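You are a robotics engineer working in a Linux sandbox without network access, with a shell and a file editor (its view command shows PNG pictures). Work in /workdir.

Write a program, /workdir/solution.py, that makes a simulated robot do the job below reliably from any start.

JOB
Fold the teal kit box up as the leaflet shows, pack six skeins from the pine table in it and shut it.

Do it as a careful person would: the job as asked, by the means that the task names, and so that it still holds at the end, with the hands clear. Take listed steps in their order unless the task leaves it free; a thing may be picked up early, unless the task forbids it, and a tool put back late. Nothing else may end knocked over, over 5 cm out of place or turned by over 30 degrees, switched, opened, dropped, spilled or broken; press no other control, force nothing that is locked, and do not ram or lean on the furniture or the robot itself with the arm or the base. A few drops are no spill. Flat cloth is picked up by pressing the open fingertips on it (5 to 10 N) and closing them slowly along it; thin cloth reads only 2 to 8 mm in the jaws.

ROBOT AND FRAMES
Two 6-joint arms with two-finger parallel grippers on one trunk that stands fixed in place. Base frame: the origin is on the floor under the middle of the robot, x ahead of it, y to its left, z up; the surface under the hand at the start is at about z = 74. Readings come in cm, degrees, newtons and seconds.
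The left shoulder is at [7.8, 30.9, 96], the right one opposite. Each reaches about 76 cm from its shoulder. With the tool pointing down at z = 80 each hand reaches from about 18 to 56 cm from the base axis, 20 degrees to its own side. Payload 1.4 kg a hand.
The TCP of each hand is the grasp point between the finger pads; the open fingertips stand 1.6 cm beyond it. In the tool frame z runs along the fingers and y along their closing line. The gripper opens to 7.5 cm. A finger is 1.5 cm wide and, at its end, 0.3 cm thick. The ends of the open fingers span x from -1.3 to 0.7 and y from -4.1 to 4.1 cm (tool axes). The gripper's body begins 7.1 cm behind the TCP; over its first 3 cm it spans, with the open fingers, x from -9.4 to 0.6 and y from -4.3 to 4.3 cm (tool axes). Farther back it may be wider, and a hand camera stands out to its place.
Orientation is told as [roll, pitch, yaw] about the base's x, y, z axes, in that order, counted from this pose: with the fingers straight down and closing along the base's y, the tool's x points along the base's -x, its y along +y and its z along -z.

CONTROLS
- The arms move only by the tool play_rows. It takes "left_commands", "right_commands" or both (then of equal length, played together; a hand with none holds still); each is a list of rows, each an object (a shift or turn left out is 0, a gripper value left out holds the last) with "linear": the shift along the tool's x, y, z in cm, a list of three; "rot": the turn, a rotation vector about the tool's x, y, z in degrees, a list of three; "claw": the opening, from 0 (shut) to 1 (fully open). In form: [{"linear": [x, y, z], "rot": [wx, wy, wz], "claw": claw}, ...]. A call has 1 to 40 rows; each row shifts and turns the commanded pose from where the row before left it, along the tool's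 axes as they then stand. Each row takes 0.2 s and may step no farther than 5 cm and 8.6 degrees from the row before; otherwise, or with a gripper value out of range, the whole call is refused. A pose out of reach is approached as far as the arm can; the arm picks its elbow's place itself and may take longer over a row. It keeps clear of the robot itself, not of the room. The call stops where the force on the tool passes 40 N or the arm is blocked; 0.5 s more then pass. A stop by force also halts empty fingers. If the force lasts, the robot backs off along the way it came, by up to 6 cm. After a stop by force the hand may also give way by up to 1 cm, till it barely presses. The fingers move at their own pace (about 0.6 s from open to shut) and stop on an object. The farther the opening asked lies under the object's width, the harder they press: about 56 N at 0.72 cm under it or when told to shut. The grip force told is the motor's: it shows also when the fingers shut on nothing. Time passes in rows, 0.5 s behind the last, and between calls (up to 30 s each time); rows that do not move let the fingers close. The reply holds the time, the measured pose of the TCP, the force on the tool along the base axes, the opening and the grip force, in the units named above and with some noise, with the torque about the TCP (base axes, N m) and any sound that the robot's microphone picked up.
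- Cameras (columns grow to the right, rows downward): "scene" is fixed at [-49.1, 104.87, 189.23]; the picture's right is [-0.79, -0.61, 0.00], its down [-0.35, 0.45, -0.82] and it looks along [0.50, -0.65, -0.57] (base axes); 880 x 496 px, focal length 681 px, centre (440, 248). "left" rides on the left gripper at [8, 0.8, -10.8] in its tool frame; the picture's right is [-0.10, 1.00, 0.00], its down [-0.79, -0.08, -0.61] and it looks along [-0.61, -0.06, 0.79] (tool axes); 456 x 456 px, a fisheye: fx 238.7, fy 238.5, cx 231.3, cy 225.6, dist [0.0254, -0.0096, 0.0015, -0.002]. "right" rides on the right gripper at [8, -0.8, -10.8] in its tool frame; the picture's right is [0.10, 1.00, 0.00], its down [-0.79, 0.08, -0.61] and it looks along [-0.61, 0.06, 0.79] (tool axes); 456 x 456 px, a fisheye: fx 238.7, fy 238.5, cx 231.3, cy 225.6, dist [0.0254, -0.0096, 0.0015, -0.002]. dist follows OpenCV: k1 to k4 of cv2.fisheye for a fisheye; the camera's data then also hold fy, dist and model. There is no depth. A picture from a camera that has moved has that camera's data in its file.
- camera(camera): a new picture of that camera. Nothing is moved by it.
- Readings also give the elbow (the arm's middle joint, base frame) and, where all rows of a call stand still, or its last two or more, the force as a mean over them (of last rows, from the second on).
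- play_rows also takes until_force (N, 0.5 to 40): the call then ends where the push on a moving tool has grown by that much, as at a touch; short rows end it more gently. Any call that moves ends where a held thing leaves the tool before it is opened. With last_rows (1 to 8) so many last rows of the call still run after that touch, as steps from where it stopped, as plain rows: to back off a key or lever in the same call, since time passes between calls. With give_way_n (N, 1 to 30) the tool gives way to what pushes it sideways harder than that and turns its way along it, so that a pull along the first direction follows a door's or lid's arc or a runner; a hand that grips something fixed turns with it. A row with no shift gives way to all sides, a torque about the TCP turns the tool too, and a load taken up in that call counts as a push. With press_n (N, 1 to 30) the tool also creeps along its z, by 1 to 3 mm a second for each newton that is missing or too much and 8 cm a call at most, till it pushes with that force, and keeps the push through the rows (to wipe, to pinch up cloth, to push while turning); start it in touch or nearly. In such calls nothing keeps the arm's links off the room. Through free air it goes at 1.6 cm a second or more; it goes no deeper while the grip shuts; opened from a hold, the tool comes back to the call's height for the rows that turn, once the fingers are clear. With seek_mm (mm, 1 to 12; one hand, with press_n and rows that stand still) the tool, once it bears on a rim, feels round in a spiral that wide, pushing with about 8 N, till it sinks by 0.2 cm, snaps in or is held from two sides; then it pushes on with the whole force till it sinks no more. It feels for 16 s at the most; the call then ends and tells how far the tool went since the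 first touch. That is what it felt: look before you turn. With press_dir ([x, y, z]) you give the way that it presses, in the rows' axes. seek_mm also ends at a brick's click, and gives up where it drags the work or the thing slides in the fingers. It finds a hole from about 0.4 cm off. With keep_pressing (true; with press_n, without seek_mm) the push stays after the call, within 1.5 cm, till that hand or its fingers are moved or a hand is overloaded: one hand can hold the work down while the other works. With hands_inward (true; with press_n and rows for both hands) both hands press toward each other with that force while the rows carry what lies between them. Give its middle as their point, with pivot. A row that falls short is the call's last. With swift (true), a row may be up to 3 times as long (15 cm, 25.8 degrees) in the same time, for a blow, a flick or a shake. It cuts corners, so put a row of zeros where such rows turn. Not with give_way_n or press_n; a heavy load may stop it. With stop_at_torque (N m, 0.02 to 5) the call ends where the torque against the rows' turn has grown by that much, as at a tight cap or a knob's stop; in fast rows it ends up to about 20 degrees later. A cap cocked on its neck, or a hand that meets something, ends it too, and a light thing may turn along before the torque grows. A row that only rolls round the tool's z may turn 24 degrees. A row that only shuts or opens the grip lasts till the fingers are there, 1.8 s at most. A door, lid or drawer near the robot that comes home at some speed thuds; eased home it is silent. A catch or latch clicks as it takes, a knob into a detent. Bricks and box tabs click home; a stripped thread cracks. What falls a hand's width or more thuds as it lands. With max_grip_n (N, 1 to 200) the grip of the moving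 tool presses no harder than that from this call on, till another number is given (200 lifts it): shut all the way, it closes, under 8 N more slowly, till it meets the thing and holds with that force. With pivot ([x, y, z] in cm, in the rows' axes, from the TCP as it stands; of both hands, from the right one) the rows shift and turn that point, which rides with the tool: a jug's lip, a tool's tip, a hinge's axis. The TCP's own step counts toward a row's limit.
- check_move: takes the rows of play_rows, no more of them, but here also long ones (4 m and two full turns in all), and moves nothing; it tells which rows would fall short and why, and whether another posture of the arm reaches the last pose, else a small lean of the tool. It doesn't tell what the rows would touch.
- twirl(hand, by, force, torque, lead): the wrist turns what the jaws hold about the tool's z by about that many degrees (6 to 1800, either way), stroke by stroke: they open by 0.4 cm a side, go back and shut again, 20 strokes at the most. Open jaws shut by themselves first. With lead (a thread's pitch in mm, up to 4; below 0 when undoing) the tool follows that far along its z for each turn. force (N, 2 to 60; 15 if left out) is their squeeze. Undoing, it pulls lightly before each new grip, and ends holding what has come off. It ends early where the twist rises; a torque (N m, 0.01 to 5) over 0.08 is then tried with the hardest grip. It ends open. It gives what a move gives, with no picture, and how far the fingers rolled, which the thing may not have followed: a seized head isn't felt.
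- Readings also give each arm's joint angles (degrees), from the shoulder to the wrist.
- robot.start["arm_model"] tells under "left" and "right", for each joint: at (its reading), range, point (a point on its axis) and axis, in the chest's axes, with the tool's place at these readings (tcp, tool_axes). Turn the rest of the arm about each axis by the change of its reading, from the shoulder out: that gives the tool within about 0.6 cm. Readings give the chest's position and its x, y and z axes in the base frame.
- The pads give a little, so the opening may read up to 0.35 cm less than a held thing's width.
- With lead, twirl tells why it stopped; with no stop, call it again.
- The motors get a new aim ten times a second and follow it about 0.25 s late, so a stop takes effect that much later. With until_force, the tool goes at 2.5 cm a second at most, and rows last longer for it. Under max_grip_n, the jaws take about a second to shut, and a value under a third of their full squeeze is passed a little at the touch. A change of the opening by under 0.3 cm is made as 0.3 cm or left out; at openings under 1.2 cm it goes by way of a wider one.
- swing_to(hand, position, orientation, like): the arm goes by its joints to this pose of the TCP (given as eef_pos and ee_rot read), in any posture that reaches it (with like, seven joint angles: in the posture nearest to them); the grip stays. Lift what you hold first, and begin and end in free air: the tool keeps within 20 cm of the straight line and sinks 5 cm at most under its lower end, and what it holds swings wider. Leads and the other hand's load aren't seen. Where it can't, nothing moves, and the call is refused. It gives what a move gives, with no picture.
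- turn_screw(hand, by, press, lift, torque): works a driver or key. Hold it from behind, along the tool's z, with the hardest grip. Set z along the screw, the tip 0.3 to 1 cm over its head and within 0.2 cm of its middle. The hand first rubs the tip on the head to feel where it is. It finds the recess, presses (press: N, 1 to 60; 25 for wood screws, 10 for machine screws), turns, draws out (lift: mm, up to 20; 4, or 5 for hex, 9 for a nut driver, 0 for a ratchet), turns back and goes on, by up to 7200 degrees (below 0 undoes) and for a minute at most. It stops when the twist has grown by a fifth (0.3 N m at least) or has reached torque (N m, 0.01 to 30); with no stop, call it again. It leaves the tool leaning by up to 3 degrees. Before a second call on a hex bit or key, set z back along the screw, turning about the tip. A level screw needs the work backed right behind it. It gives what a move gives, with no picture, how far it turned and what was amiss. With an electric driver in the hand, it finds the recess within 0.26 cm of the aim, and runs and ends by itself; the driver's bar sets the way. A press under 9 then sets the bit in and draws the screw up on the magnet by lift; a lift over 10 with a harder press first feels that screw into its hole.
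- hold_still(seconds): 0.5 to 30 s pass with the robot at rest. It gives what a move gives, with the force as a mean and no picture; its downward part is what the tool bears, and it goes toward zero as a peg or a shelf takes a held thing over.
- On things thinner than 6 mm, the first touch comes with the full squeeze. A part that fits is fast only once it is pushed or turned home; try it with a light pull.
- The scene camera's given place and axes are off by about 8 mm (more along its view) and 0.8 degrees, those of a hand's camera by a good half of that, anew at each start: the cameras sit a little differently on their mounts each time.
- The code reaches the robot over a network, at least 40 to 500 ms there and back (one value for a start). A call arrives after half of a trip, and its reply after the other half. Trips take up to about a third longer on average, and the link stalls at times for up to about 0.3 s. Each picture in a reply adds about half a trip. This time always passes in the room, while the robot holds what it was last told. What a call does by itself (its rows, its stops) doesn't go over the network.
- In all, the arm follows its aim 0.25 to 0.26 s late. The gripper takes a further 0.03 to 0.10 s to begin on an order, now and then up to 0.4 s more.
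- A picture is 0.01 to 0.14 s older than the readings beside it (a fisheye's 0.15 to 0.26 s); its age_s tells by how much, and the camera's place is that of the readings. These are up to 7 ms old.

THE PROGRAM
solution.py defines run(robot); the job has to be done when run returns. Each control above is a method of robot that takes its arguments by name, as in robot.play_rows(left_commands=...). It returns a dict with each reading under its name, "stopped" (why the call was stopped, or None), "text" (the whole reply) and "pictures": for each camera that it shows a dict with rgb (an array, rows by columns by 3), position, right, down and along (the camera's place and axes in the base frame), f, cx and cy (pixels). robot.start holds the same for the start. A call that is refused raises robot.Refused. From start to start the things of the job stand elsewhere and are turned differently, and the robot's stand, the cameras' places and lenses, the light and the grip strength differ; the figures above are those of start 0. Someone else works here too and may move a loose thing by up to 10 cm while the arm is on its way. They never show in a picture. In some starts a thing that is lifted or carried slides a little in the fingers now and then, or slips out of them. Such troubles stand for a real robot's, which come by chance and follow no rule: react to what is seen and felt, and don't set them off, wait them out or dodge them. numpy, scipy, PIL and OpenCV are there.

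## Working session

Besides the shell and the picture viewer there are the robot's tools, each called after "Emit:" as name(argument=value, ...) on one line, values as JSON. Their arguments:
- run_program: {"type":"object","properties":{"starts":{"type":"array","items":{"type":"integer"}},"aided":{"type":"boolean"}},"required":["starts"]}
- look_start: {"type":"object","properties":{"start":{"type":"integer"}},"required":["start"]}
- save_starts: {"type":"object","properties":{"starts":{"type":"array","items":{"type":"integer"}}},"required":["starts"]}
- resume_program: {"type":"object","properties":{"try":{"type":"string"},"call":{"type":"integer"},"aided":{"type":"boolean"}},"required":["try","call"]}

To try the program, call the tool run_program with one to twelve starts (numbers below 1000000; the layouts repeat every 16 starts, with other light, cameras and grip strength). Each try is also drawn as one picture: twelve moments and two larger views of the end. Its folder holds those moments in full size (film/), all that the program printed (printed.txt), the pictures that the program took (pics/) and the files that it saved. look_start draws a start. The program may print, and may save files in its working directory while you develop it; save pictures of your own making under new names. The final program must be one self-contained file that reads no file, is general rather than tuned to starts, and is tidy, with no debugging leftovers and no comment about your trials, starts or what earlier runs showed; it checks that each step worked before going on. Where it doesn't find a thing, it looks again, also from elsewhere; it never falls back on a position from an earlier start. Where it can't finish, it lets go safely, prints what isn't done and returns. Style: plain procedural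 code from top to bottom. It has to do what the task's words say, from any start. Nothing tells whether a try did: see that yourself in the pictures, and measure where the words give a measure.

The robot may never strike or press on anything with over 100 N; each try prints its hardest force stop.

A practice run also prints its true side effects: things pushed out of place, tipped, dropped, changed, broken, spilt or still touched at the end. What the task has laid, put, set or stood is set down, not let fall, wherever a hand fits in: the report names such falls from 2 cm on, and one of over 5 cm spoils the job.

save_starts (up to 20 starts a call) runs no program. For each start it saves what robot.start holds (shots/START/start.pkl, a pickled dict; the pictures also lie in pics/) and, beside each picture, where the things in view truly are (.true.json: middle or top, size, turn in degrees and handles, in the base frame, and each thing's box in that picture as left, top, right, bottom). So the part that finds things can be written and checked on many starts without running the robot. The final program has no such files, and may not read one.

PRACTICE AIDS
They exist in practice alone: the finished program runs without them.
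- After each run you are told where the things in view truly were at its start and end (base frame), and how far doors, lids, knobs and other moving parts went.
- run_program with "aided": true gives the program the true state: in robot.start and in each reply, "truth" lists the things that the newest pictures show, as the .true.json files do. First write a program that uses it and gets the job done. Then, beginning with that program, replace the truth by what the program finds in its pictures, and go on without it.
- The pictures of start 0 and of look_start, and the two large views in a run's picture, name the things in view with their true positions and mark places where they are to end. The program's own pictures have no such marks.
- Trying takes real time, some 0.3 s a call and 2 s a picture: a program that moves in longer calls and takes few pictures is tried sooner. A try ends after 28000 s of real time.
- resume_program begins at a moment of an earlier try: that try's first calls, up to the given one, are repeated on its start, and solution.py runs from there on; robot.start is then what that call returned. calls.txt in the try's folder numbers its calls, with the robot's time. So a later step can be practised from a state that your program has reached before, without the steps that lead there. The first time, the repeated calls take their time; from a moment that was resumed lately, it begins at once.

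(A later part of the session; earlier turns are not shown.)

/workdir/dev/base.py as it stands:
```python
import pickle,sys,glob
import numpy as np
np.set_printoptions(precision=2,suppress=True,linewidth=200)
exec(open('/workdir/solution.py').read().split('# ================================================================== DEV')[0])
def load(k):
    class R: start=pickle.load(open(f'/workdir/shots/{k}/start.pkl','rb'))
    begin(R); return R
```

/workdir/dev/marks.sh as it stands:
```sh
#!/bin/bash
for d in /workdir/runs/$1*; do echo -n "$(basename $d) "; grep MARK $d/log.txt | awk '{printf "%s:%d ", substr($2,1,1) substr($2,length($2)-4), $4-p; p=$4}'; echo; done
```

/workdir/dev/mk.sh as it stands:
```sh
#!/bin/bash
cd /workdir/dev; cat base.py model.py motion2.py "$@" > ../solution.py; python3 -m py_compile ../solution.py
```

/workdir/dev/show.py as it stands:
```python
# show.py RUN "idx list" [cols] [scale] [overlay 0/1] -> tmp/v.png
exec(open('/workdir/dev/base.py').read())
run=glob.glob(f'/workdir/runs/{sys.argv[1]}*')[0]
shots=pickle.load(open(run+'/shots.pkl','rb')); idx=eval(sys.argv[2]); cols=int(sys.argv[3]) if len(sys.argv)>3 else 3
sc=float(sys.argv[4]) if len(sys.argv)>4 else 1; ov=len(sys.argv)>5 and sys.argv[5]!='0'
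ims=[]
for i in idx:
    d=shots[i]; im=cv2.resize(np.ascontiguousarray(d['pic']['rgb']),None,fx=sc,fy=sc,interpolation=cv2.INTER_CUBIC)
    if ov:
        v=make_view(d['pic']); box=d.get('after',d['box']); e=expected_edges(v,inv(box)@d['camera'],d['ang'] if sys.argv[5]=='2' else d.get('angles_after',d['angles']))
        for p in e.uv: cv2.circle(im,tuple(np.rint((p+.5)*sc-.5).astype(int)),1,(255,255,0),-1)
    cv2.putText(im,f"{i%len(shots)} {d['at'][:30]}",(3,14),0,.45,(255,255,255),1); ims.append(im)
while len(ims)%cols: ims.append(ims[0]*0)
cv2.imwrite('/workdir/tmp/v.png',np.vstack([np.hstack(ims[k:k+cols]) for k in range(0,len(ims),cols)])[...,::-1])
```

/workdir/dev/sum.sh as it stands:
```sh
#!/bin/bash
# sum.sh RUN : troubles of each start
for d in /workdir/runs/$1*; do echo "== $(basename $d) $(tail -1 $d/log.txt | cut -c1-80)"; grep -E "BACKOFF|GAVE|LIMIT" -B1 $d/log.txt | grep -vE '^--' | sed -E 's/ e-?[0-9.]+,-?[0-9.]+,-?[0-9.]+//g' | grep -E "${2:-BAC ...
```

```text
truly, at the end (base frame, cm): teal kit box inside top [33.9, 0.8, 74.3], turned -91.0 degrees; leaf pair middle [37.5, 31.8, 79.5], turned 0.0 degrees; leaf pair middle [37.5, 37.0, 79.5], turned 0.0 degrees; leaf pair middle [37.5, 42.2, 79.5], turned 0.0 degrees; teal kit box left side middle [33.8, 10.4, 76.5], turned to 89.7 degrees (shut 90.0, open 0.0); teal kit box left lid wing middle [34.3, 9.8, 76.7], turned to 93.9 degrees (shut 90.0, open 0.0); leaf stand middle [37.5, 42.2, 75.5], turned -90.0 degrees; teal kit box right side middle [33.6, -8.9, 76.5], turned to 89.7 degrees (shut 90.0, open 0.0); leaf pair middle [37.5, 47.4, 79.5], turned 0.0 degrees; teal kit box wall top middle [27.1, 0.8, 78.9], turned to 80.9 degrees (shut 90.0, open 0.0); teal kit box lid middle [34.4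, 0.8, 78.5], turned to 95.4 degrees (shut 90.0, open 0.0); leaf pair middle [37.5, 52.6, 79.5], turned 0.0 degrees; teal kit box inner wall middle [27.5, 0.8, 76.6], turned to 98.4 degrees (shut 90.0, open 0.0); teal kit box lid flap middle [27.9, 0.8, 76.3], turned to 84.0 degrees (shut 90.0, open 0.0); teal kit box front wall middle [26.8, 0.8, 76.5], turned to 89.5 degrees (shut 90.0, open 0.0); teal kit box back wall middle [40.7, 0.7, 76.5], turned to 87.6 degrees (shut 90.0, open 0.0)
truly, parts that move: teal kit box left front ear turns from 90 (shut) to 0 (open) degrees: -0 at the start, -74 to 150.7 on the way, 89.6 at the end; teal kit box inner wall turns from 90 (shut) to 0 (open) degrees: -0 at the start, -0 to 111.7 on the way, 98.4 at the end; teal kit box right side turns from 90 (shut) to 0 (open) degrees: 0 at the start, 0 to 159.8 on the way, 89.7 at the end; teal kit box right back ear turns from 90 (shut) to 0 (open) degrees: 0 at the start, -75.5 to 150.5 on the way, 89.4 at the end; teal kit box right front ear turns from 90 (shut) to 0 (open) degrees: -0 at the start, -75.6 to 150.8 on the way, 89.6 at the end; teal kit box left side turns from 90 (shut) to 0 (open) degrees: 0 at the start, 0 to 159.4 on the way, 89.7 at the end; teal kit box front wall turns from 90 (shut) to 0 (open) degrees: -0 at the start, -0 to 90.6 on the way, 89.5 at the end; teal kit box wall top turns from 90 (shut) to 0 (open) degrees: -0 at the start, -0.4 to 98.3 on the way, 80.9 at the end

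start 38: the program ran to its end; ended at 1569 s after 806 calls; force stops 0; side effects: none; picture: runs/083_start38/film.png
truly, at the start (base frame, cm): teal kit box middle [32.4, -3.8, 74.1], turned -96.0 degrees; skein middle [61.5, 10.8, 75.3], turned -134.0 degrees; teal kit box inside top [32.6, -3.8, 74.3], turned -96.0 degrees; skein middle [39.5, -28.5, 75.3], turned -20.0 degrees; skein middle [29.8, 15.1, 75.3], turned 171.0 degrees; skein middle [31.6, -27.8, 75.3], turned -54.0 degrees; skein middle [42.7, 17.7, 75.3], turned -147.0 degrees; skein middle [47.1, -33.2, 75.3], turned 12.0 degrees; teal kit box left side middle [33.7, 8.2, 74.1], turned to 0.0 degrees (shut 90.0, open 0.0); teal kit box left front ear middle [24.2, 9.1, 74.1], turned to -0.0 degrees (shut 90.0, open 0.0); teal kit box right side middle [31.1, -15.7, 74.1], turned to 0.0 degrees (shut 90.0, open 0.0); teal kit box right back ear middle [40.3, -16.7, 74.1], turned to 0.0 degrees (shut 90.0, open 0.0); teal kit box left back ear middle [42.8, 7.2, 74.1], turned to 0.0 degrees (shut 90.0, open 0.0); teal kit box right front ear middle [21.7, -14.7, 74.1], turned to -0.0 degrees (shut 90.0, open 0.0); teal kit box front wall middle [23.2, -2.8, 74.1], turned to -0.0 degrees (shut 90.0, open 0.0); teal kit box wall top middle [20.5, -2.5, 74.1], turned to -0.0 degrees (shut 90.0, open 0.0)
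truly, at the end (base frame, cm): teal kit box inside top [33.9, 0.3, 74.3], turned -91.0 degrees; leaf pair middle [27.5, 31.8, 79.5], turned 0.0 degrees; leaf pair middle [27.5, 37.0, 79.5], turned 0.0 degrees; leaf pair middle [27.5, 42.2, 79.5], turned 0.0 degrees; teal kit box left side middle [33.9, 10.0, 76.5], turned to 89.5 degrees (shut 90.0, open 0.0); teal kit box left lid wing middle [34.3, 9.4, 76.8], turned to 94.7 degrees (shut 90.0, open 0.0); teal kit box right side middle [33.6, -9.3, 76.5], turned to 89.5 degrees (shut 90.0, open 0.0); leaf stand middle [27.5, 42.2, 75.5], turned -90.0 degrees; leaf pair middle [27.5, 47.4, 79.5], turned 0.0 degrees; teal kit box wall top middle [27.2, 0.4, 78.9], turned to 81.4 degrees (shut 90.0, open 0.0); teal kit box lid middle [34.4, 0.3, 78.6], turned to 94.2 degrees (shut 90.0, open 0.0); leaf pair middle [27.5, 52.6, 79.5], turned 0.0 degrees; teal kit box inner wall middle [27.5, 0.4, 76.6], turned to 97.6 degrees (shut 90.0, open 0.0); teal kit box lid flap middle [28.0, 0.4, 76.4], turned to 85.6 degrees (shut 90.0, open 0.0); teal kit box front wall middle [26.8, 0.4, 76.5], turned to 89.4 degrees (shut 90.0, open 0.0); teal kit box back wall middle [40.7, 0.2, 76.5], turned to 88.1 degrees (shut 90.0, open 0.0)
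truly, parts that move: teal kit box left side turns from 90 (shut) to 0 (open) degrees: 0 at the start, 0 to 160.4 on the way, 89.5 at the end; teal kit box left front ear turns from 90 (shut) to 0 (open) degrees: -0 at the start, -77.3 to 150.5 on the way, 89.6 at the end; teal kit box right side turns from 90 (shut) to 0 (open) degrees: 0 at the start, 0 to 159.3 on the way, 89.5 at the end; teal kit box right back ear turns from 90 (shut) to 0 (open) degrees: 0 at the start, -73.8 to 151.3 on the way, 89.4 at the end; teal kit box left back ear turns from 90 (shut) to 0 (open) degrees: 0 at the start, -77.2 to 151.2 on the way, 89.4 at the end; teal kit box right front ear turns from 90 (shut) to 0 (open) degrees: -0 at the start, -73.9 to 151.4 on the way, 89.6 at the end; teal kit box front wall turns from 90 (shut) to 0 (open) degrees: -0 at the start, -0 to 90.6 on the way, 89.4 at the end; teal kit box wall top turns from 90 (shut) to 0 (open) degrees: -0 at the start, -0 to 98.2 on the way, 81.4 at the end

start 41: the program ran to its end; ended at 1570 s after 886 calls; force stops 0; side effects: none; picture: runs/083_start41/film.png
truly, at the start (base frame, cm): teal kit box middle [46.7, -0.7, 74.1], turned -90.0 degrees; skein middle [46.6, 21.4, 75.3], turned -173.0 degrees; teal kit box inside top [46.8, -0.7, 74.3], turned -90.0 degrees; skein middle [35.9, -21.1, 75.3], turned -96.0 degrees; skein middle [64.6, 22.0, 75.3], turned -119.0 degrees; skein middle [41.5, -27.6, 75.3], turned 1.0 degrees; skein middle [54.9, 18.9, 75.3], turned -139.0 degrees; skein middle [49.8, -30.9, 75.3], turned 54.0 degrees; leaf pair middle [37.5, 52.4, 79.5], turned 0.0 degrees; leaf pair middle [37.5, 47.2, 79.5], turned 0.0 degrees; leaf pair middle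 [37.5, 57.6, 79.5], turned 0.0 degrees; leaf pair middle [37.5, 42.0, 79.5], turned 0.0 degrees; leaf stand middle [37.5, 47.2, 75.5], turned -90.0 degrees; teal kit box right front ear middle [37.2, -12.8, 74.1], turned to -0.0 degrees (shut 90.0, open 0.0); leaf pair middle [37.5, 36.8, 79.5], turned 0.0 degrees; teal kit box inner wall middle [32.1, -0.8, 74.1], turned to -0.0 degrees (shut 90.0, open 0.0)
truly, at the end (base frame, cm): leaf pair middle [37.5, 36.8, 79.5], turned 0.0 degrees; leaf pair middle [37.5, 42.0, 79.5], turned 0.0 degrees; teal kit box right side middle [34.7, -10.0, 76.5], turned to 90.0 degrees (shut 90.0, open 0.0); teal kit box right lid wing middle [35.1, -9.4, 77.0], turned to 93.9 degrees (shut 90.0, open 0.0); teal kit box left side middle [34.7, 9.3, 76.5], turned to 90.9 degrees (shut 90.0, open 0.0); teal kit box left lid wing middle [35.1, 8.7, 77.0], turned to 95.7 degrees (shut 90.0, open 0.0); leaf pair middle [37.5, 47.2, 79.5], turned 0.0 degrees; leaf stand middle [37.5, 47.2, 75.5], turned -90.0 degrees; teal kit box wall top middle [28.1, -0.3, 78.9], turned to 80.8 degrees (shut 90.0, open 0.0); teal kit box lid middle [35.4, -0.3, 78.8], turned to 93.2 degrees (shut 90.0, open 0.0); leaf pair middle [37.5, 52.4, 79.5], turned 0.0 degrees; teal kit box lid flap middle [28.9, -0.3, 76.8], turned to 86.5 degrees (shut 90.0, open 0.0); teal kit box inner wall middle [28.5, -0.3, 76.6], turned to 98.2 degrees (shut 90.0, open 0.0); teal kit box front wall middle [27.8, -0.3, 76.5], turned to 89.5 degrees (shut 90.0, open 0.0); teal kit box back wall middle [41.7, -0.3, 76.5], turned to 87.4 degrees (shut 90.0, open 0.0); leaf pair middle [37.5, 57.6, 79.5], turned 0.0 degrees
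truly, parts that move: teal kit box right front ear turns from 90 (shut) to 0 (open) degrees: -0 at the start, -75.7 to 149.9 on the way, 89.6 at the end; teal kit box inner wall turns from 90 (shut) to 0 (open) degrees: -0 at the start, -0 to 111.9 on the way, 98.2 at the end; teal kit box wall top turns from 90 (shut) to 0 (open) degrees: -0 at the start, -0.5 to 98.3 on the way, 80.8 at the end; teal kit box front wall turns from 90 (shut) to 0 (open) degrees: -0 at the start, -0 to 90.6 on the way, 89.5 at the end; teal kit box left front ear turns from 90 (shut) to 0 (open) degrees: -0 at the start, -75.5 to 151.1 on the way, 89.6 at the end; teal kit box right side turns from 90 (shut) to 0 (open) degrees: 0 at the start, 0 to 159.9 on the way, 90 at the end; teal kit box left side turns from 90 (shut) to 0 (open) degrees: 0 at the start, 0 to 159.8 on the way, 90.9 at the end; teal kit box left back ear turns from 90 (shut) to 0 (open) degrees: 0 at the start, -75.5 to 151.2 on the way, 89.5 at the end

start 44: the program ran to its end; ended at 1315 s after 799 calls; force stops 0; side effects: none; picture: runs/083_start44/film.png
truly, at the start (base frame, cm): teal kit box middle [43.7, -4.8, 74.1], turned -82.0 degrees; skein middle [48.4, 17.5, 75.3], turned -141.0 degrees; teal kit box inside top [43.9, -4.8, 74.3], turned -82.0 degrees; skein middle [38.5, -29.1, 75.3], turned -38.0 degrees; skein middle [61.2, 16.5, 75.3], turned -87.0 degrees; skein middle [49.5, -33.5, 75.3], turned 11.0 degrees; skein middle [27.2, -27.0, 75.3], turned -55.0 degrees; skein middle [37.1, 18.2, 75.3], turned 175.0 degrees; leaf pair middle [32.5, 42.2, 79.5], turned 0.0 degrees; leaf pair middle [32.5, 47.4, 79.5], turned 0.0 degrees; leaf pair middle [32.5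, 37.0, 79.5], turned 0.0 degrees; leaf pair middle [32.5, 52.6, 79.5], turned 0.0 degrees; leaf stand middle [32.5, 42.2, 75.5], turned -90.0 degrees; leaf pair middle [32.5, 31.8, 79.5], turned 0.0 degrees; white planter middle [44.5, 54.5, 76.7], turned -90.0 degrees; long flipper middle [29.2, -68.0, 74.9], turned -94.0 degrees
truly, at the end (base frame, cm): teal kit box inside top [34.4, 1.1, 74.3], turned -91.0 degrees; leaf pair middle [32.5, 31.8, 79.5], turned 0.0 degrees; leaf pair middle [32.5, 37.0, 79.5], turned 0.0 degrees; leaf pair middle [32.5, 42.2, 79.5], turned 0.0 degrees; teal kit box left side middle [34.4, 10.8, 76.5], turned to 90.3 degrees (shut 90.0, open 0.0); teal kit box left lid wing middle [34.8, 10.2, 76.9], turned to 93.3 degrees (shut 90.0, open 0.0); leaf stand middle [32.5, 42.2, 75.5], turned -90.0 degrees; teal kit box right side middle [34.0, -8.5, 76.5], turned to 89.9 degrees (shut 90.0, open 0.0); leaf pair middle [32.5, 47.4, 79.5], turned 0.0 degrees; teal kit box wall top middle [27.6, 1.2, 78.9], turned to 81.8 degrees (shut 90.0, open 0.0); teal kit box lid middle [34.9, 1.1, 78.6], turned to 94.4 degrees (shut 90.0, open 0.0); leaf pair middle [32.5, 52.6, 79.5], turned 0.0 degrees; teal kit box inner wall middle [28.0, 1.2, 76.6], turned to 97.2 degrees (shut 90.0, open 0.0); teal kit box lid flap middle [28.4, 1.2, 76.5], turned to 85.3 degrees (shut 90.0, open 0.0); teal kit box front wall middle [27.3, 1.2, 76.5], turned to 89.4 degrees (shut 90.0, open 0.0); teal kit box back wall middle [41.2, 1.0, 76.5], turned to 87.4 degrees (shut 90.0, open 0.0)
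truly, parts that move: teal kit box left front ear turns from 90 (shut) to 0 (open) degrees: -0 at the start, -76.1 to 150.6 on the way, 89.6 at the end; teal kit box left side turns from 90 (shut) to 0 (open) degrees: 0 at the start, 0 to 160 on the way, 90.3 at the end; teal kit box right front ear turns from 90 (shut) to 0 (open) degrees: -0 at the start, -76.1 to 152 on the way, 89.6 at the end; teal kit box right side turns from 90 (shut) to 0 (open) degrees: 0 at the start, 0 to 160 on the way, 89.9 at the end; teal kit box inner wall turns from 90 (shut) to 0 (open) degrees: -0 at the start, -0.1 to 109.6 on the way, 97.2 at the end; teal kit box front wall turns from 90 (shut) to 0 (open) degrees: -0 at the start, -0 to 90.6 on the way, 89.4 at the end; teal kit box left back ear turns from 90 (shut) to 0 (open) degrees: 0 at the start, -76 to 151.4 on the way, 89.4 at the end; teal kit box wall top turns from 90 (shut) to 0 (open) degrees: -0 at the start, -0.6 to 98.3 on the way, 81.8 at the end

start 47: the program ran to its end; ended at 150 s after 108 calls; force stops 0; side effects: none; picture: runs/083_start47/film.png
truly, at the start (base frame, cm): teal kit box middle [43.9, 3.3, 74.1], turned -80.0 degrees; skein middle [49.0, -23.9, 75.3], turned 23.0 degrees; teal kit box inside top [44.1, 3.3, 74.3], turned -80.0 degrees; skein middle [55.5, 25.9, 75.3], turned -87.0 degrees; skein middle [38.5, -22.6, 75.3], turned -45.0 degrees; skein middle [34.8, 25.8, 75.3], turned 178.0 degrees; skein middle [29.4, -16.7, 75.3], turned -39.0 degrees; skein middle [44.5, 26.0, 75.3], turned -138.0 degrees; leaf pair middle [32.5, 47.0, 79.5], turned 0.0 degrees; leaf pair middle [32.5, 52.2, 79.5], turned 0.0 degrees; leaf pair middle [32.5, 41.8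, 79.5], turned 0.0 degrees; long flipper middle [29.2, -58.0, 74.9], turned -94.0 degrees; leaf pair middle [32.5, 57.4, 79.5], turned 0.0 degrees; leaf stand middle [32.5, 52.2, 75.5], turned -90.0 degrees; short flipper middle [38.6, -57.7, 75.0], turned -87.0 degrees; leaf pair middle [32.5, 62.6, 79.5], turned 0.0 degrees
truly, at the end (base frame, cm): teal kit box middle [43.9, 3.3, 74.1], turned -80.0 degrees; skein middle [49.0, -23.9, 75.3], turned 23.0 degrees; teal kit box inside top [44.1, 3.3, 74.3], turned -80.0 degrees; skein middle [55.5, 25.9, 75.3], turned -87.0 degrees; skein middle [38.5, -22.6, 75.3], turned -45.0 degrees; skein middle [34.8, 25.8, 75.3], turned 178.0 degrees; skein middle [29.4, -16.7, 75.3], turned -39.0 degrees; skein middle [44.5, 26.0, 75.3], turned -138.0 degrees; leaf pair middle [32.5, 41.8, 79.5], turned 0.0 degrees; teal kit box left front ear middle [32.5, 13.5, 74.1], turned to -0.0 degrees (shut 90.0, open 0.0); teal kit box left side middle [41.9, 15.1, 74.1], turned to 0.0 degrees (shut 90.0, open 0.0); leaf pair middle [32.5, 47.0, 79.5], turned 0.0 degrees; teal kit box right front ear middle [36.6, -10.2, 74.1], turned to -0.0 degrees (shut 90.0, open 0.0); teal kit box left back ear middle [50.9, 16.7, 74.1], turned to 0.0 degrees (shut 90.0, open 0.0); leaf pair middle [32.5, 52.2, 79.5], turned 0.0 degrees; teal kit box right side middle [45.9, -8.6, 74.1], turned to 0.0 degrees (shut 90.0, open 0.0)
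truly, parts that move: teal kit box left front ear turns from 90 (shut) to 0 (open) degrees: -0 at the start, -0 to -0 on the way, -0 at the end; teal kit box left side turns from 90 (shut) to 0 (open) degrees: 0 at the start, 0 to 0 on the way, 0 at the end; teal kit box left back ear turns from 90 (shut) to 0 (open) degrees: 0 at the start, 0 to 0 on the way, 0 at the end; teal kit box right front ear turns from 90 (shut) to 0 (open) degrees: -0 at the start, -0 to -0 on the way, -0 at the end; teal kit box right side turns from 90 (shut) to 0 (open) degrees: 0 at the start, 0 to 0 on the way, 0 at the end; teal kit box front wall turns from 90 (shut) to 0 (open) degrees: -0 at the start, -0 to -0 on the way, -0 at the end; teal kit box wall top turns from 90 (shut) to 0 (open) degrees: -0 at the start, -0 to -0 on the way, -0 at the end; teal kit box inner wall turns from 90 (shut) to 0 (open) degrees: -0 at the start, -0 to -0 on the way, -0 at the end
GAVE UP GiveUp('the flat box was not found')

start 48: the program ran to its end; ended at 1322 s after 795 calls; force stops 0; side effects: none; picture: runs/083_start48/film.png
truly, at the start (base frame, cm): teal kit box middle [45.6, -8.0, 74.1], turned -67.0 degrees; skein middle [35.0, -28.5, 75.3], turned -88.0 degrees; teal kit box inside top [45.8, -8.0, 74.3], turned -67.0 degrees; skein middle [45.0, 17.9, 75.3], turned 171.0 degrees; skein middle [42.3, -30.1, 75.3], turned -27.0 degrees; skein middle [53.2, 16.0, 75.3], turned -110.0 degrees; skein middle [52.6, -27.5, 75.3], turned 31.0 degrees; skein middle [67.1, 16.0, 75.3], turned -102.0 degrees; leaf pair middle [37.5, 42.2, 79.5], turned 0.0 degrees; leaf pair middle [37.5, 47.4, 79.5], turned 0.0 degrees; leaf pair middle [37.5, 37.0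, 79.5], turned 0.0 degrees; leaf pair middle [37.5, 52.6, 79.5], turned 0.0 degrees; leaf stand middle [37.5, 42.2, 75.5], turned -90.0 degrees; leaf pair middle [37.5, 31.8, 79.5], turned 0.0 degrees; teal kit box right front ear middle [41.5, -22.8, 74.1], turned to -0.0 degrees (shut 90.0, open 0.0); teal kit box inner wall middle [32.2, -13.7, 74.1], turned to -0.0 degrees (shut 90.0, open 0.0)
truly, at the end (base frame, cm): teal kit box inside top [34.3, 1.2, 74.3], turned -90.0 degrees; leaf pair middle [37.5, 31.8, 79.5], turned 0.0 degrees; leaf pair middle [37.5, 37.0, 79.5], turned 0.0 degrees; leaf pair middle [37.5, 42.2, 79.5], turned 0.0 degrees; teal kit box left side middle [34.1, 10.8, 76.5], turned to 90.4 degrees (shut 90.0, open 0.0); teal kit box left lid wing middle [34.6, 10.4, 76.9], turned to 89.9 degrees (shut 90.0, open 0.0); leaf stand middle [37.5, 42.2, 75.5], turned -90.0 degrees; teal kit box right side middle [34.1, -8.5, 76.5], turned to 89.9 degrees (shut 90.0, open 0.0); teal kit box right lid wing middle [34.6, -7.9, 76.9], turned to 93.6 degrees (shut 90.0, open 0.0); leaf pair middle [37.5, 47.4, 79.5], turned 0.0 degrees; teal kit box lid middle [34.8, 1.2, 78.6], turned to 94.4 degrees (shut 90.0, open 0.0); teal kit box wall top middle [27.5, 1.2, 78.9], turned to 81.7 degrees (shut 90.0, open 0.0); leaf pair middle [37.5, 52.6, 79.5], turned 0.0 degrees; teal kit box inner wall middle [27.9, 1.2, 76.6], turned to 97.4 degrees (shut 90.0, open 0.0); teal kit box lid flap middle [28.4, 1.2, 76.5], turned to 85.2 degrees (shut 90.0, open 0.0); teal kit box front wall middle [27.2, 1.2, 76.5], turned to 89.4 degrees (shut 90.0, open 0.0)
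truly, parts that move: teal kit box right front ear turns from 90 (shut) to 0 (open) degrees: -0 at the start, -77 to 150.8 on the way, 89.6 at the end; teal kit box inner wall turns from 90 (shut) to 0 (open) degrees: -0 at the start, -0.1 to 109.1 on the way, 97.4 at the end; teal kit box wall top turns from 90 (shut) to 0 (open) degrees: -0 at the start, -0.5 to 97.9 on the way, 81.7 at the end; teal kit box front wall turns from 90 (shut) to 0 (open) degrees: -0 at the start, -0 to 90.6 on the way, 89.4 at the end; teal kit box left side turns from 90 (shut) to 0 (open) degrees: 0 at the start, 0 to 160.7 on the way, 90.4 at the end; teal kit box left front ear turns from 90 (shut) to 0 (open) degrees: -0 at the start, -78.3 to 150.6 on the way, 89.6 at the end; teal kit box left back ear turns from 90 (shut) to 0 (open) degrees: 0 at the start, -78.2 to 150.8 on the way, 89.4 at the end; teal kit box right side turns from 90 (shut) to 0 (open) degrees: 0 at the start, 0 to 160.3 on the way, 89.9 at the end
```

```bash
cd /workdir; dev/sum.sh 083 | cut -c1-120; dev/marks.sh 083; grep -h TEXT runs/083*/log.txt | sed -E 's/[0-9]+/N/g' | sort | uniq -c | sort -rn | cut -c1-220
```

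```text
== 083_start13 FINISHED
   in -2.2,0.1,0.2,0.0 -2.4,6.3,0.2,0.0 2.6,5.9,0.2,0.0 2.8,-5.9,0.2,0.0 2.7,0.0,0.2,0.0 -2.3,-5.8,0.2,0.0
== 083_start17 FINISHED
   BACKOFF Mishap('no skein in the jaws')
   in -2.1,0.2,0.2,0.0 2.5,5.8,0.2,0.0 2.9,-6.1,0.2,0.0 2.6,-0.3,0.2,0.0 -2.7,6.1,0.2,0.0 -2.6,-5.9,0.2,0.0
== 083_start28 FINISHED
   in -2.4,0.3,0.2,0.0 -2.8,6.5,0.2,0.0 2.4,5.9,0.2,0.0 2.9,-6.2,0.2,0.0 2.6,-0.1,0.2,0.0 -2.4,-5.8,0.2,0.0
== 083_start31 FINISHED
   in -2.4,-0.1,0.2,0.0 2.9,6.0,0.2,0.0 2.9,-5.9,0.2,0.0 3.1,0.1,0.2,0.0 -2.6,5.7,0.2,0.0 -2.7,-6.5,0.2,0.0
== 083_start32 FINISHED
   BACKOFF Mishap('no skein in the jaws')
   in -2.5,0.1,0.2,0.0 -2.6,5.9,0.2,0.0 2.7,6.0,0.2,0.0 2.9,-5.9,0.2,0.0 2.7,-0.1,0.2,0.0 -2.6,-5.9,0.2,0.0
== 083_start35 FINISHED
   in -2.3,0.1,0.2,0.0 -2.4,-5.9,0.2,0.0 -2.8,5.8,0.2,0.0 2.3,5.9,0.2,0.0 2.9,-6.6,0.2,0.0 3.0,-0.4,0.2,0.0
== 083_start36 FINISHED
   BACKOFF Mishap('the skein is not where it was')
   in -2.6,0.1,0.2,0.0 -3.5,5.9,0.2,0.0 2.1,5.9,0.2,0.0 2.5,-6.2,0.2,0.0 2.5,-0.3,0.2,0.0 -2.5,-5.9,0.2,0.0
== 083_start38 FINISHED
   in -2.4,0.2,0.2,0.0 -2.3,6.1,0.2,0.0 2.8,5.9,0.2,0.0 2.7,-6.3,0.2,0.0 2.8,-0.4,0.2,0.0 -2.5,-5.9,0.2,0.0
== 083_start41 FINISHED
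   BACKOFF Mishap('no skein in the jaws')
   in -1.8,0.2,0.2,0.0 -2.5,6.0,0.2,0.0 2.7,5.7,0.2,0.0 2.7,-5.9,0.2,0.0 3.3,-0.2,0.2,0.0 -2.6,-6.0,0.2,0.0
== 083_start44 FINISHED
   in -2.6,5.9,0.2,0.0 2.7,6.5,0.2,0.0 2.7,-5.6,0.2,0.0 2.9,0.3,0.2,0.0 -2.6,-6.2,0.2,0.0 -2.0,-0.1,0.2,0.0
== 083_start47 MARK failed_get_ready call 108 time 150.1 | 
GAVE UP GiveUp('the flat box was not found')
== 083_start48 FINISHED
   BACKOFF Mishap('no skein in the jaws')
   in -2.6,6.7,0.2,0.0 2.7,0.3,0.2,0.0 2.3,6.3,0.2,0.0 2.6,-5.5,0.2,0.0 -2.5,-5.8,0.2,0.0 -2.4,0.2,0.2,0.0
083_start13 gready:88 fsides:87 f_ears:42 sfront:16 lfront:45 f_ears:56 s_back:16 f_wing:67 f_wing:54 f_flap:24 ppack:209 sshut:39 
083_start17 gready:110 fsides:86 f_ears:42 sfront:16 lfront:45 f_ears:57 s_back:16 f_wing:67 f_wing:54 f_flap:24 ppack:215 sshut:39 
083_start28 gready:119 fsides:86 f_ears:42 sfront:16 lfront:45 f_ears:56 s_back:16 f_wing:67 f_wing:54 f_flap:24 ppack:226 sshut:39 
083_start31 gready:91 fsides:88 f_ears:42 sfront:16 lfront:45 f_ears:55 s_back:16 f_wing:67 f_wing:67 f_flap:24 ppack:216 sshut:39 
083_start32 gready:131 fsides:86 f_ears:42 sfront:16 lfront:45 f_ears:57 s_back:16 f_wing:67 f_wing:67 f_flap:24 ppack:218 sshut:39 
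083_start35 gready:111 fsides:84 f_ears:42 sfront:18 lfront:47 f_ears:57 s_back:16 f_wing:67 f_wing:54 f_flap:37 ppack:215 sshut:46 
083_start36 gready:145 fsides:91 f_ears:42 sfront:16 lfront:45 f_ears:56 s_back:16 f_wing:67 f_wing:54 f_flap:24 ppack:240 sshut:39 
083_start38 gready:117 fsides:84 f_ears:42 sfront:16 lfront:45 f_ears:56 s_back:16 f_wing:67 f_wing:54 f_flap:24 ppack:246 sshut:39 
083_start41 gready:140 fsides:96 f_ears:42 sfront:18 lfront:46 f_ears:56 s_back:16 f_wing:94 f_wing:54 f_flap:24 ppack:259 sshut:41 
083_start44 gready:105 fsides:88 f_ears:42 sfront:18 lfront:45 f_ears:55 s_back:16 f_wing:67 f_wing:54 f_flap:24 ppack:246 sshut:39 
083_start47 fready:108 
083_start48 gready:135 fsides:85 f_ears:42 sfront:18 lfront:45 f_ears:56 s_back:16 f_wing:67 f_wing:54 f_flap:24 ppack:214 sshut:39 
     11    TEXT ['heard: click, click']
      2    TEXT ['stopped in row N (left hand): the held thing left the tool; the commanded pose is now the measured one']
```

```bash
cd /workdir
grep -E "CAL|GAVE" runs/083_start47/log.txt | cut -c1-220; grep -h CAL runs/08[23]*/log.txt | awk '{print $2,$3}' | sort | uniq -c; python3 dev/show.py 083_start47 "[0,1,2,3,7,8,9,10]" 4 1 0
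```

```text
GAVE UP GiveUp('the flat box was not found')
     47 [7, 7]
```

View /workdir/tmp/v.png

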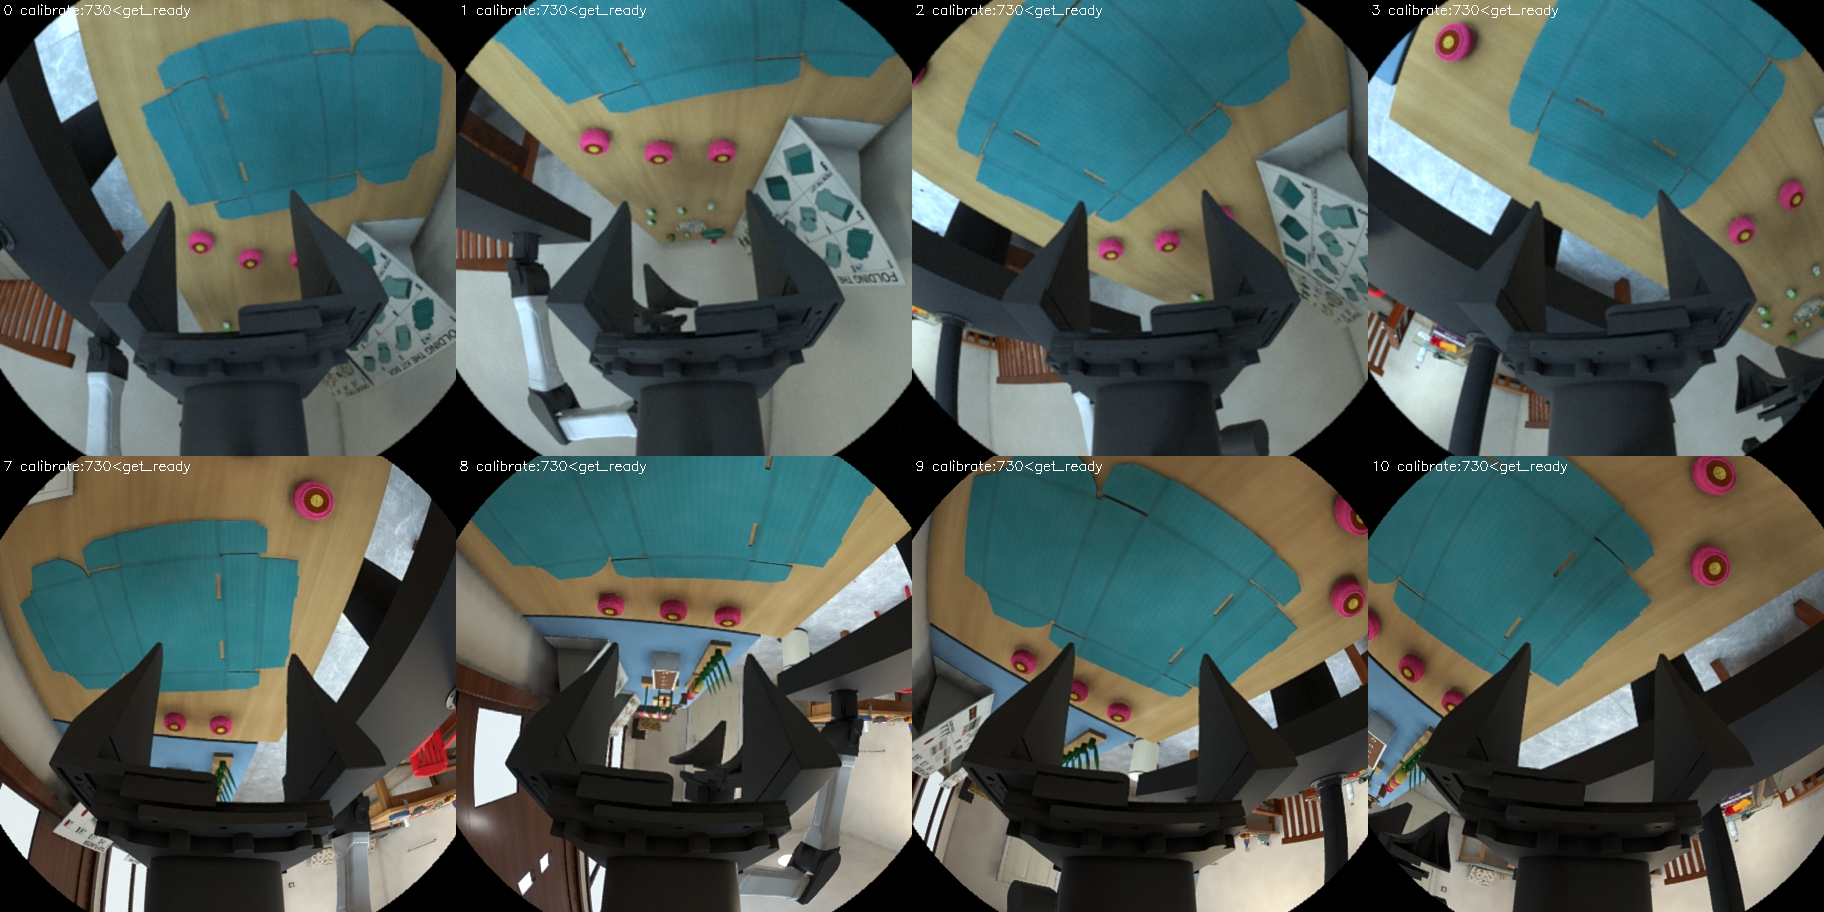

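```bash
cd /workdir && cat src/c_vision.py && cat dev/base.py && cat mk.sh
```

```text
# ------------------------------------------------------------------ pictures

def make_view(picture):
    """A picture with what the searches need of it: how teal it is, and where it shows card, wood, skeins or other things."""
    rgb = cv2.GaussianBlur(picture['rgb'].astype(np.float32), (0, 0), .6)
    red, green, blue = np.moveaxis(rgb, -1, 0)
    level = rgb.mean(-1) + 12
    teal = (green + blue) / 2 - red
    card = (green - red > .27 * level) & (blue - green < .45 * teal + 4) & (blue > red - 2)
    wood = (red - blue > .4 * level) & (green - blue > .35 * (red - blue)) & (red > .95 * green)
    wool = red - green > .75 * level
    core = binary_fill_holes(wool) & ~wool & wood
    wood &= ~core & (level > .42 * np.median(level[wood]))
    other = cv2.morphologyEx((~card & ~wood).astype(np.uint8), cv2.MORPH_OPEN, cv2.getStructuringElement(cv2.MORPH_ELLIPSE, (11, 11)))
    axes = np.array([picture['right'], picture['down'], picture['along']]).T
    return SimpleNamespace(teal=teal, level=level, card=card, wood=wood, other=cv2.dilate(other, np.ones((3, 3))) > 0,
                           red=wool | core, core=core, pink=(red - green > .6 * level) & (blue - green > .08 * level),
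                           pose=frame(Rotation.from_matrix(axes).as_matrix(), picture['position']), dist=picture['dist'],
                           focal=np.array([picture['f'], picture['fy']]), centre=np.array([picture['cx'], picture['cy']]))


def distortion(view, angle):
    return 1 + sum(k * angle ** (2 * n + 2) for n, k in enumerate(view.dist))


def pixels(view, camera, points):
    """Where a camera with this frame shows the points."""
    p = apply(inv(camera), points)
    off = np.hypot(p[..., 0], p[..., 1]) + 1e-9
    angle = np.minimum(np.arctan2(off, p[..., 2]), 1.5)
    return p[..., :2] * (angle * distortion(view, angle) / off)[..., None] * view.focal + view.centre


def rays(view, camera, uv):
    xy = (uv - view.centre) / view.focal
    angle = bent = np.linalg.norm(xy, axis=-1) + 1e-9
    for _ in range(5):
        angle = bent / distortion(view, angle)
    return np.concatenate([xy * (np.sin(angle) / bent)[..., None], np.cos(angle)[..., None]], -1) @ camera[:3, :3].T


def lookup(image, uv, order=0, outside=0):
    return map_coordinates(image, [uv[..., 1], uv[..., 0]], order=order, cval=outside)


def expected_edges(view, camera, angles, panels=None):
    """The points where a camera (in box axes) should see a teal face end, with their pixels and the way out in the picture."""
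    pick = slice(None) if panels is None else np.isin(EDGES.panel, panels)
    panel, point, cut = EDGES.panel[pick], EDGES.point[pick].copy(), EDGES.cut[pick]
    frames, eye = panel_frames(angles), camera[:3, 3]
    out, up = placed(frames, panel, EDGES.normal[pick], 0), frames[panel, :3, 2]
    top = np.sum((eye - placed(frames, panel, point)) * up, 1) > CARD / 2
    point[:, 2] = CARD * top
    place = placed(frames, panel, point)
    far = np.linalg.norm(place - eye, axis=1)
    across = unit(np.cross(np.cross(out, up), place - eye))
    across *= np.sign(np.sum(across * out, 1))[:, None]
    cut_width = np.maximum(np.sum(across * up, 1) * np.where(top, -CARD, CARD), 0)
    pixel = far / view.focal[0]
    hidden = card_distance(frames, eye, place - .1 * out, panel) < far - .3
    backed = np.isfinite(card_distance(frames, eye, place + across * (cut_width + 2.5 * pixel)[:, None], panel))
    uv = pixels(view, camera, place)
    along = unit(pixels(view, camera, place + .05 * np.cross(out, up)) - uv)
    way = np.column_stack([along[:, 1], -along[:, 0]])
    way *= np.sign(np.sum((pixels(view, camera, place + .05 * across) - uv) * way, 1))[:, None]
    use = ~hidden & (~backed | cut & (cut_width > .7 * pixel)) & np.all((uv > 4) & (uv < len(view.teal) - 5), 1)
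    return SimpleNamespace(panel=panel[use], point=point[use], uv=uv[use], way=way[use], backed=backed[use])


def find_edges(view, edges, span):
    """How far out from each expected point the teal ends, within span pixels, and how clearly (0 for not at all, up to 1)."""
    steps = np.arange(-span - 3, span + 3.1, .5)
    uv = edges.uv[:, None] + edges.way[:, None] * steps[:, None]
    teal = lookup(view.teal, uv, 1)
    fall = teal[:, 4:-8] - teal[:, 8:-4]
    clear = fall / np.maximum(teal[:, 1:-11], 12) * lookup(view.card, uv[:, 1:-11])
    clear *= ~lookup(view.other, uv[:, 12:], outside=1) & (edges.backed[:, None] | ~lookup(view.card, uv[:, 12:]))
    peak = np.pad((fall[:, 1:-1] >= fall[:, :-2]) & (fall[:, 1:-1] > fall[:, 2:]), ((0, 0), (1, 1)))
    clear = np.clip(clear * peak / np.where(edges.backed, .5, .9)[:, None], 0, 1)
    best = np.argmax(clear / (1 + (steps[6:-6] / span) ** 2), 1)
    rows = np.arange(len(best))
    before, at, after = (fall[rows, np.clip(best + k, 0, fall.shape[1] - 1)] for k in (-1, 0, 1))
    return steps[best + 6] + .25 * (before - after) / np.minimum(before - 2 * at + after, -1e-6), clear[rows, best]


def judge_faces(view, camera, angles):
    """For each point of FACES how much speaks for card there, and how much against: wood, or a skein that the lid should hide."""
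    uv = pixels(view, camera, placed(panel_frames(angles), FACES.panel, FACES.point))
    plain_lid = (FACES.panel == INDEX['lid']) & (np.abs(FACES.point[:, 1]) > 4.2)       # its middle bears a red print
    return np.array([lookup(view.card, uv), lookup(view.wood, uv) + 2 * (lookup(view.red, uv) & plain_lid)])


def fit_card(view, camera, angles, doubt, spans, free=(), panels=None):
    """Fit the card to a picture.

    camera is the first guess of the camera in box axes, angles that of the creases, of which the free ones may change.
    doubt tells how far off the guess may be: the box by a shift and a turn, then the camera by a shift and a turn.
    """
    prior = np.r_[doubt[0], doubt[0], doubt[1], [doubt[2]] * 3, [doubt[3]] * 3, [10.] * len(free)]

    def unpack(v):
        box = frame(rot(Z * v[2]), [v[0], v[1], 0])
        return box, inv(box) @ camera @ nudge(v[3:9]), {**angles, **{n: angles.get(n, 0) + d for n, d in zip(free, v[9:])}}

    def offsets(v):
        _, eye, creases = unpack(v)
        uv = pixels(view, eye, placed(panel_frames(creases), edges.panel, edges.point))
        return np.sum((uv - edges.uv) * edges.way, 1)

    v = np.zeros(len(prior))
    for span in spans:
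        edges = expected_edges(view, *unpack(v)[1:], panels)
        found, clear = find_edges(view, edges, span)
        slopes = np.column_stack([offsets(v + step) * 100 for step in np.eye(len(v)) / 100])
        weight, change = (clear > .35) * clear * np.where(edges.backed, .4, 1) / max(1, span / 4) ** 2, np.zeros(len(v))
        for width in span * np.array([1, .6, .4, .3, .25]):
            share = weight / (1 + ((found - slopes @ change) / width) ** 2) ** 2
            firmness = slopes.T @ (slopes * share[:, None]) + np.diag(prior ** -2.)
            change = np.linalg.solve(firmness, slopes.T @ (share * found) - v / prior ** 2)
        v = v + change
    box, eye, creases = unpack(v)
    matched = (clear > .35) & (np.abs(found - slopes @ change) < 1.2)
    seen = ~lookup(view.other, edges.uv + 3 * edges.way) & ~lookup(view.other, edges.uv - 3 * edges.way)
    spread = np.sqrt(np.diag(np.linalg.inv(firmness)))
    right, wrong = judge_faces(view, eye, creases)[:, slice(None) if panels is None else np.isin(FACES.panel, panels)].sum(1)
    return SimpleNamespace(box=box, camera=eye, angles=creases, matched=matched.sum(), share=(matched & seen).sum() / max(seen.sum(), 1),
                           astray=wrong / max(right, 1), spread=spread[:3], unsure=dict(zip(free, spread[9:])))


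def search_box(view, camera, angles, shift, turn):
    """The move of the box along the table, within these bounds, that best puts card on teal and its surroundings on wood."""
    frames, eye = panel_frames(angles), camera[:3, 3]
    inside = placed(frames, FACES.panel, FACES.point)[::2]
    grid = np.array([(x, y, 0) for x in np.arange(-24, 36, 2.) for y in np.arange(-22, 23, 2.)])
    clear = np.isinf(card_distance(frames, eye, grid))
    near = np.linalg.norm(grid[:, None, :2] - inside[:, :2], axis=2).min(1) < 5
    points, signs = np.r_[inside, grid[clear & near]], np.r_[np.ones(len(inside)), -np.ones(np.sum(clear & near))]
    evidence = view.card.astype(np.float32) - view.wood
    best = np.zeros(3)
    for reach, step, swing, stride in ((shift, 1.5, turn, 6), (1.5, .5, 6, 2)):
        shifts = best[:2] + np.mgrid[-reach:reach + .01:step, -reach:reach + .01:step].reshape(2, -1).T
        tries = []
        for angle in best[2] + np.arange(-swing, swing + 1, stride):
            moved = (points @ rot(Z * angle).T)[None] + np.pad(shifts, ((0, 0), (0, 1)))[:, None]
            scores = lookup(evidence, pixels(view, camera, moved)) @ signs
            tries.append((scores.max(), *shifts[scores.argmax()], angle))
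        best = np.array(max(tries)[1:])
    return frame(rot(Z * best[2]), [best[0], best[1], 0])


def agreement(view, camera, angles):
    """How well the card, with the creases at these angles, agrees with a picture: by its edges, and by its faces."""
    edges = expected_edges(view, camera, angles)
    seen = ~lookup(view.other, edges.uv)
    return np.sum((find_edges(view, edges, 2)[1] - .3)[seen]) - judge_faces(view, camera, angles)[1].sum()


MAP_STEP = .25
MAP = np.moveaxis(np.mgrid[10:90:MAP_STEP, -60:50:MAP_STEP, TABLE:TABLE + 1], 0, -1)[:, :, 0]
SKEIN_RADIUS, SKEIN_HEIGHT = 2.4, 2.7


def on_map(image, points):
    """The values of a map of the table at these points."""
    return lookup(image, (np.asarray(points)[..., 1::-1] - MAP[0, 0, 1::-1]) / MAP_STEP, 1)


def skeins_in(view, camera, floor=0.):
    """The middles of the skeins that a picture shows whole, if they lie at this height over the table."""
    uv = pixels(view, camera, MAP + Z * (floor + SKEIN_HEIGHT / 2))
    wool = (lookup(view.red.astype(np.float32), uv, 1) > .5).astype(np.uint8)
    for outline in cv2.findContours(wool, cv2.RETR_EXTERNAL, cv2.CHAIN_APPROX_SIMPLE)[0]:
        single = cv2.minEnclosingCircle(outline)[1] * MAP_STEP < 1.8 * SKEIN_RADIUS
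        cv2.fillPoly(wool, [cv2.convexHull(outline) if single else outline], 1)
    pink, depth, found = lookup(view.pink, uv), distance_transform_edt(wool) * MAP_STEP, []
    while depth.max() > .85 * SKEIN_RADIUS:
        radius = depth.max()
        off = np.linalg.norm(MAP - MAP[np.unravel_index(depth.argmax(), depth.shape)], axis=-1)
        core = np.maximum(depth - radius + .5, 0) * (off < SKEIN_RADIUS)
        if radius < 1.35 * SKEIN_RADIUS and pink[off < SKEIN_RADIUS].mean() > .35:
            found.append(np.tensordot(core, MAP, 2) / core.sum())
        depth[off < 1.5 * SKEIN_RADIUS] = 0
    return found


def cores_in(view):
    """The pixels of the yellow cores in the skeins' tops."""
    _, _, stats, middles = cv2.connectedComponentsWithStats(np.uint8(view.core))
    return middles[1:][stats[1:, cv2.CC_STAT_AREA] > 40]
import pickle,sys,glob
import numpy as np
np.set_printoptions(precision=2,suppress=True,linewidth=200)
exec(open('/workdir/solution.py').read().split('# ================================================================== DEV')[0])
def load(k):
    class R: start=pickle.load(open(f'/workdir/shots/{k}/start.pkl','rb'))
    begin(R); return R
#!/bin/bash
# mk.sh [dev [UNTIL]] : build solution.py from src
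cd /workdir; cat src/[a-z]_*.py > /tmp/all.py 2>/dev/null
cat $(ls src/[a-su-z]_*.py) > solution.py
if [ "$1" = dev ]; then cat src/dev.py >> solution.py; echo "UNTIL = '$2'" >> solution.py; fi
python3 -m py_compile solution.py && wc -l solution.py
```

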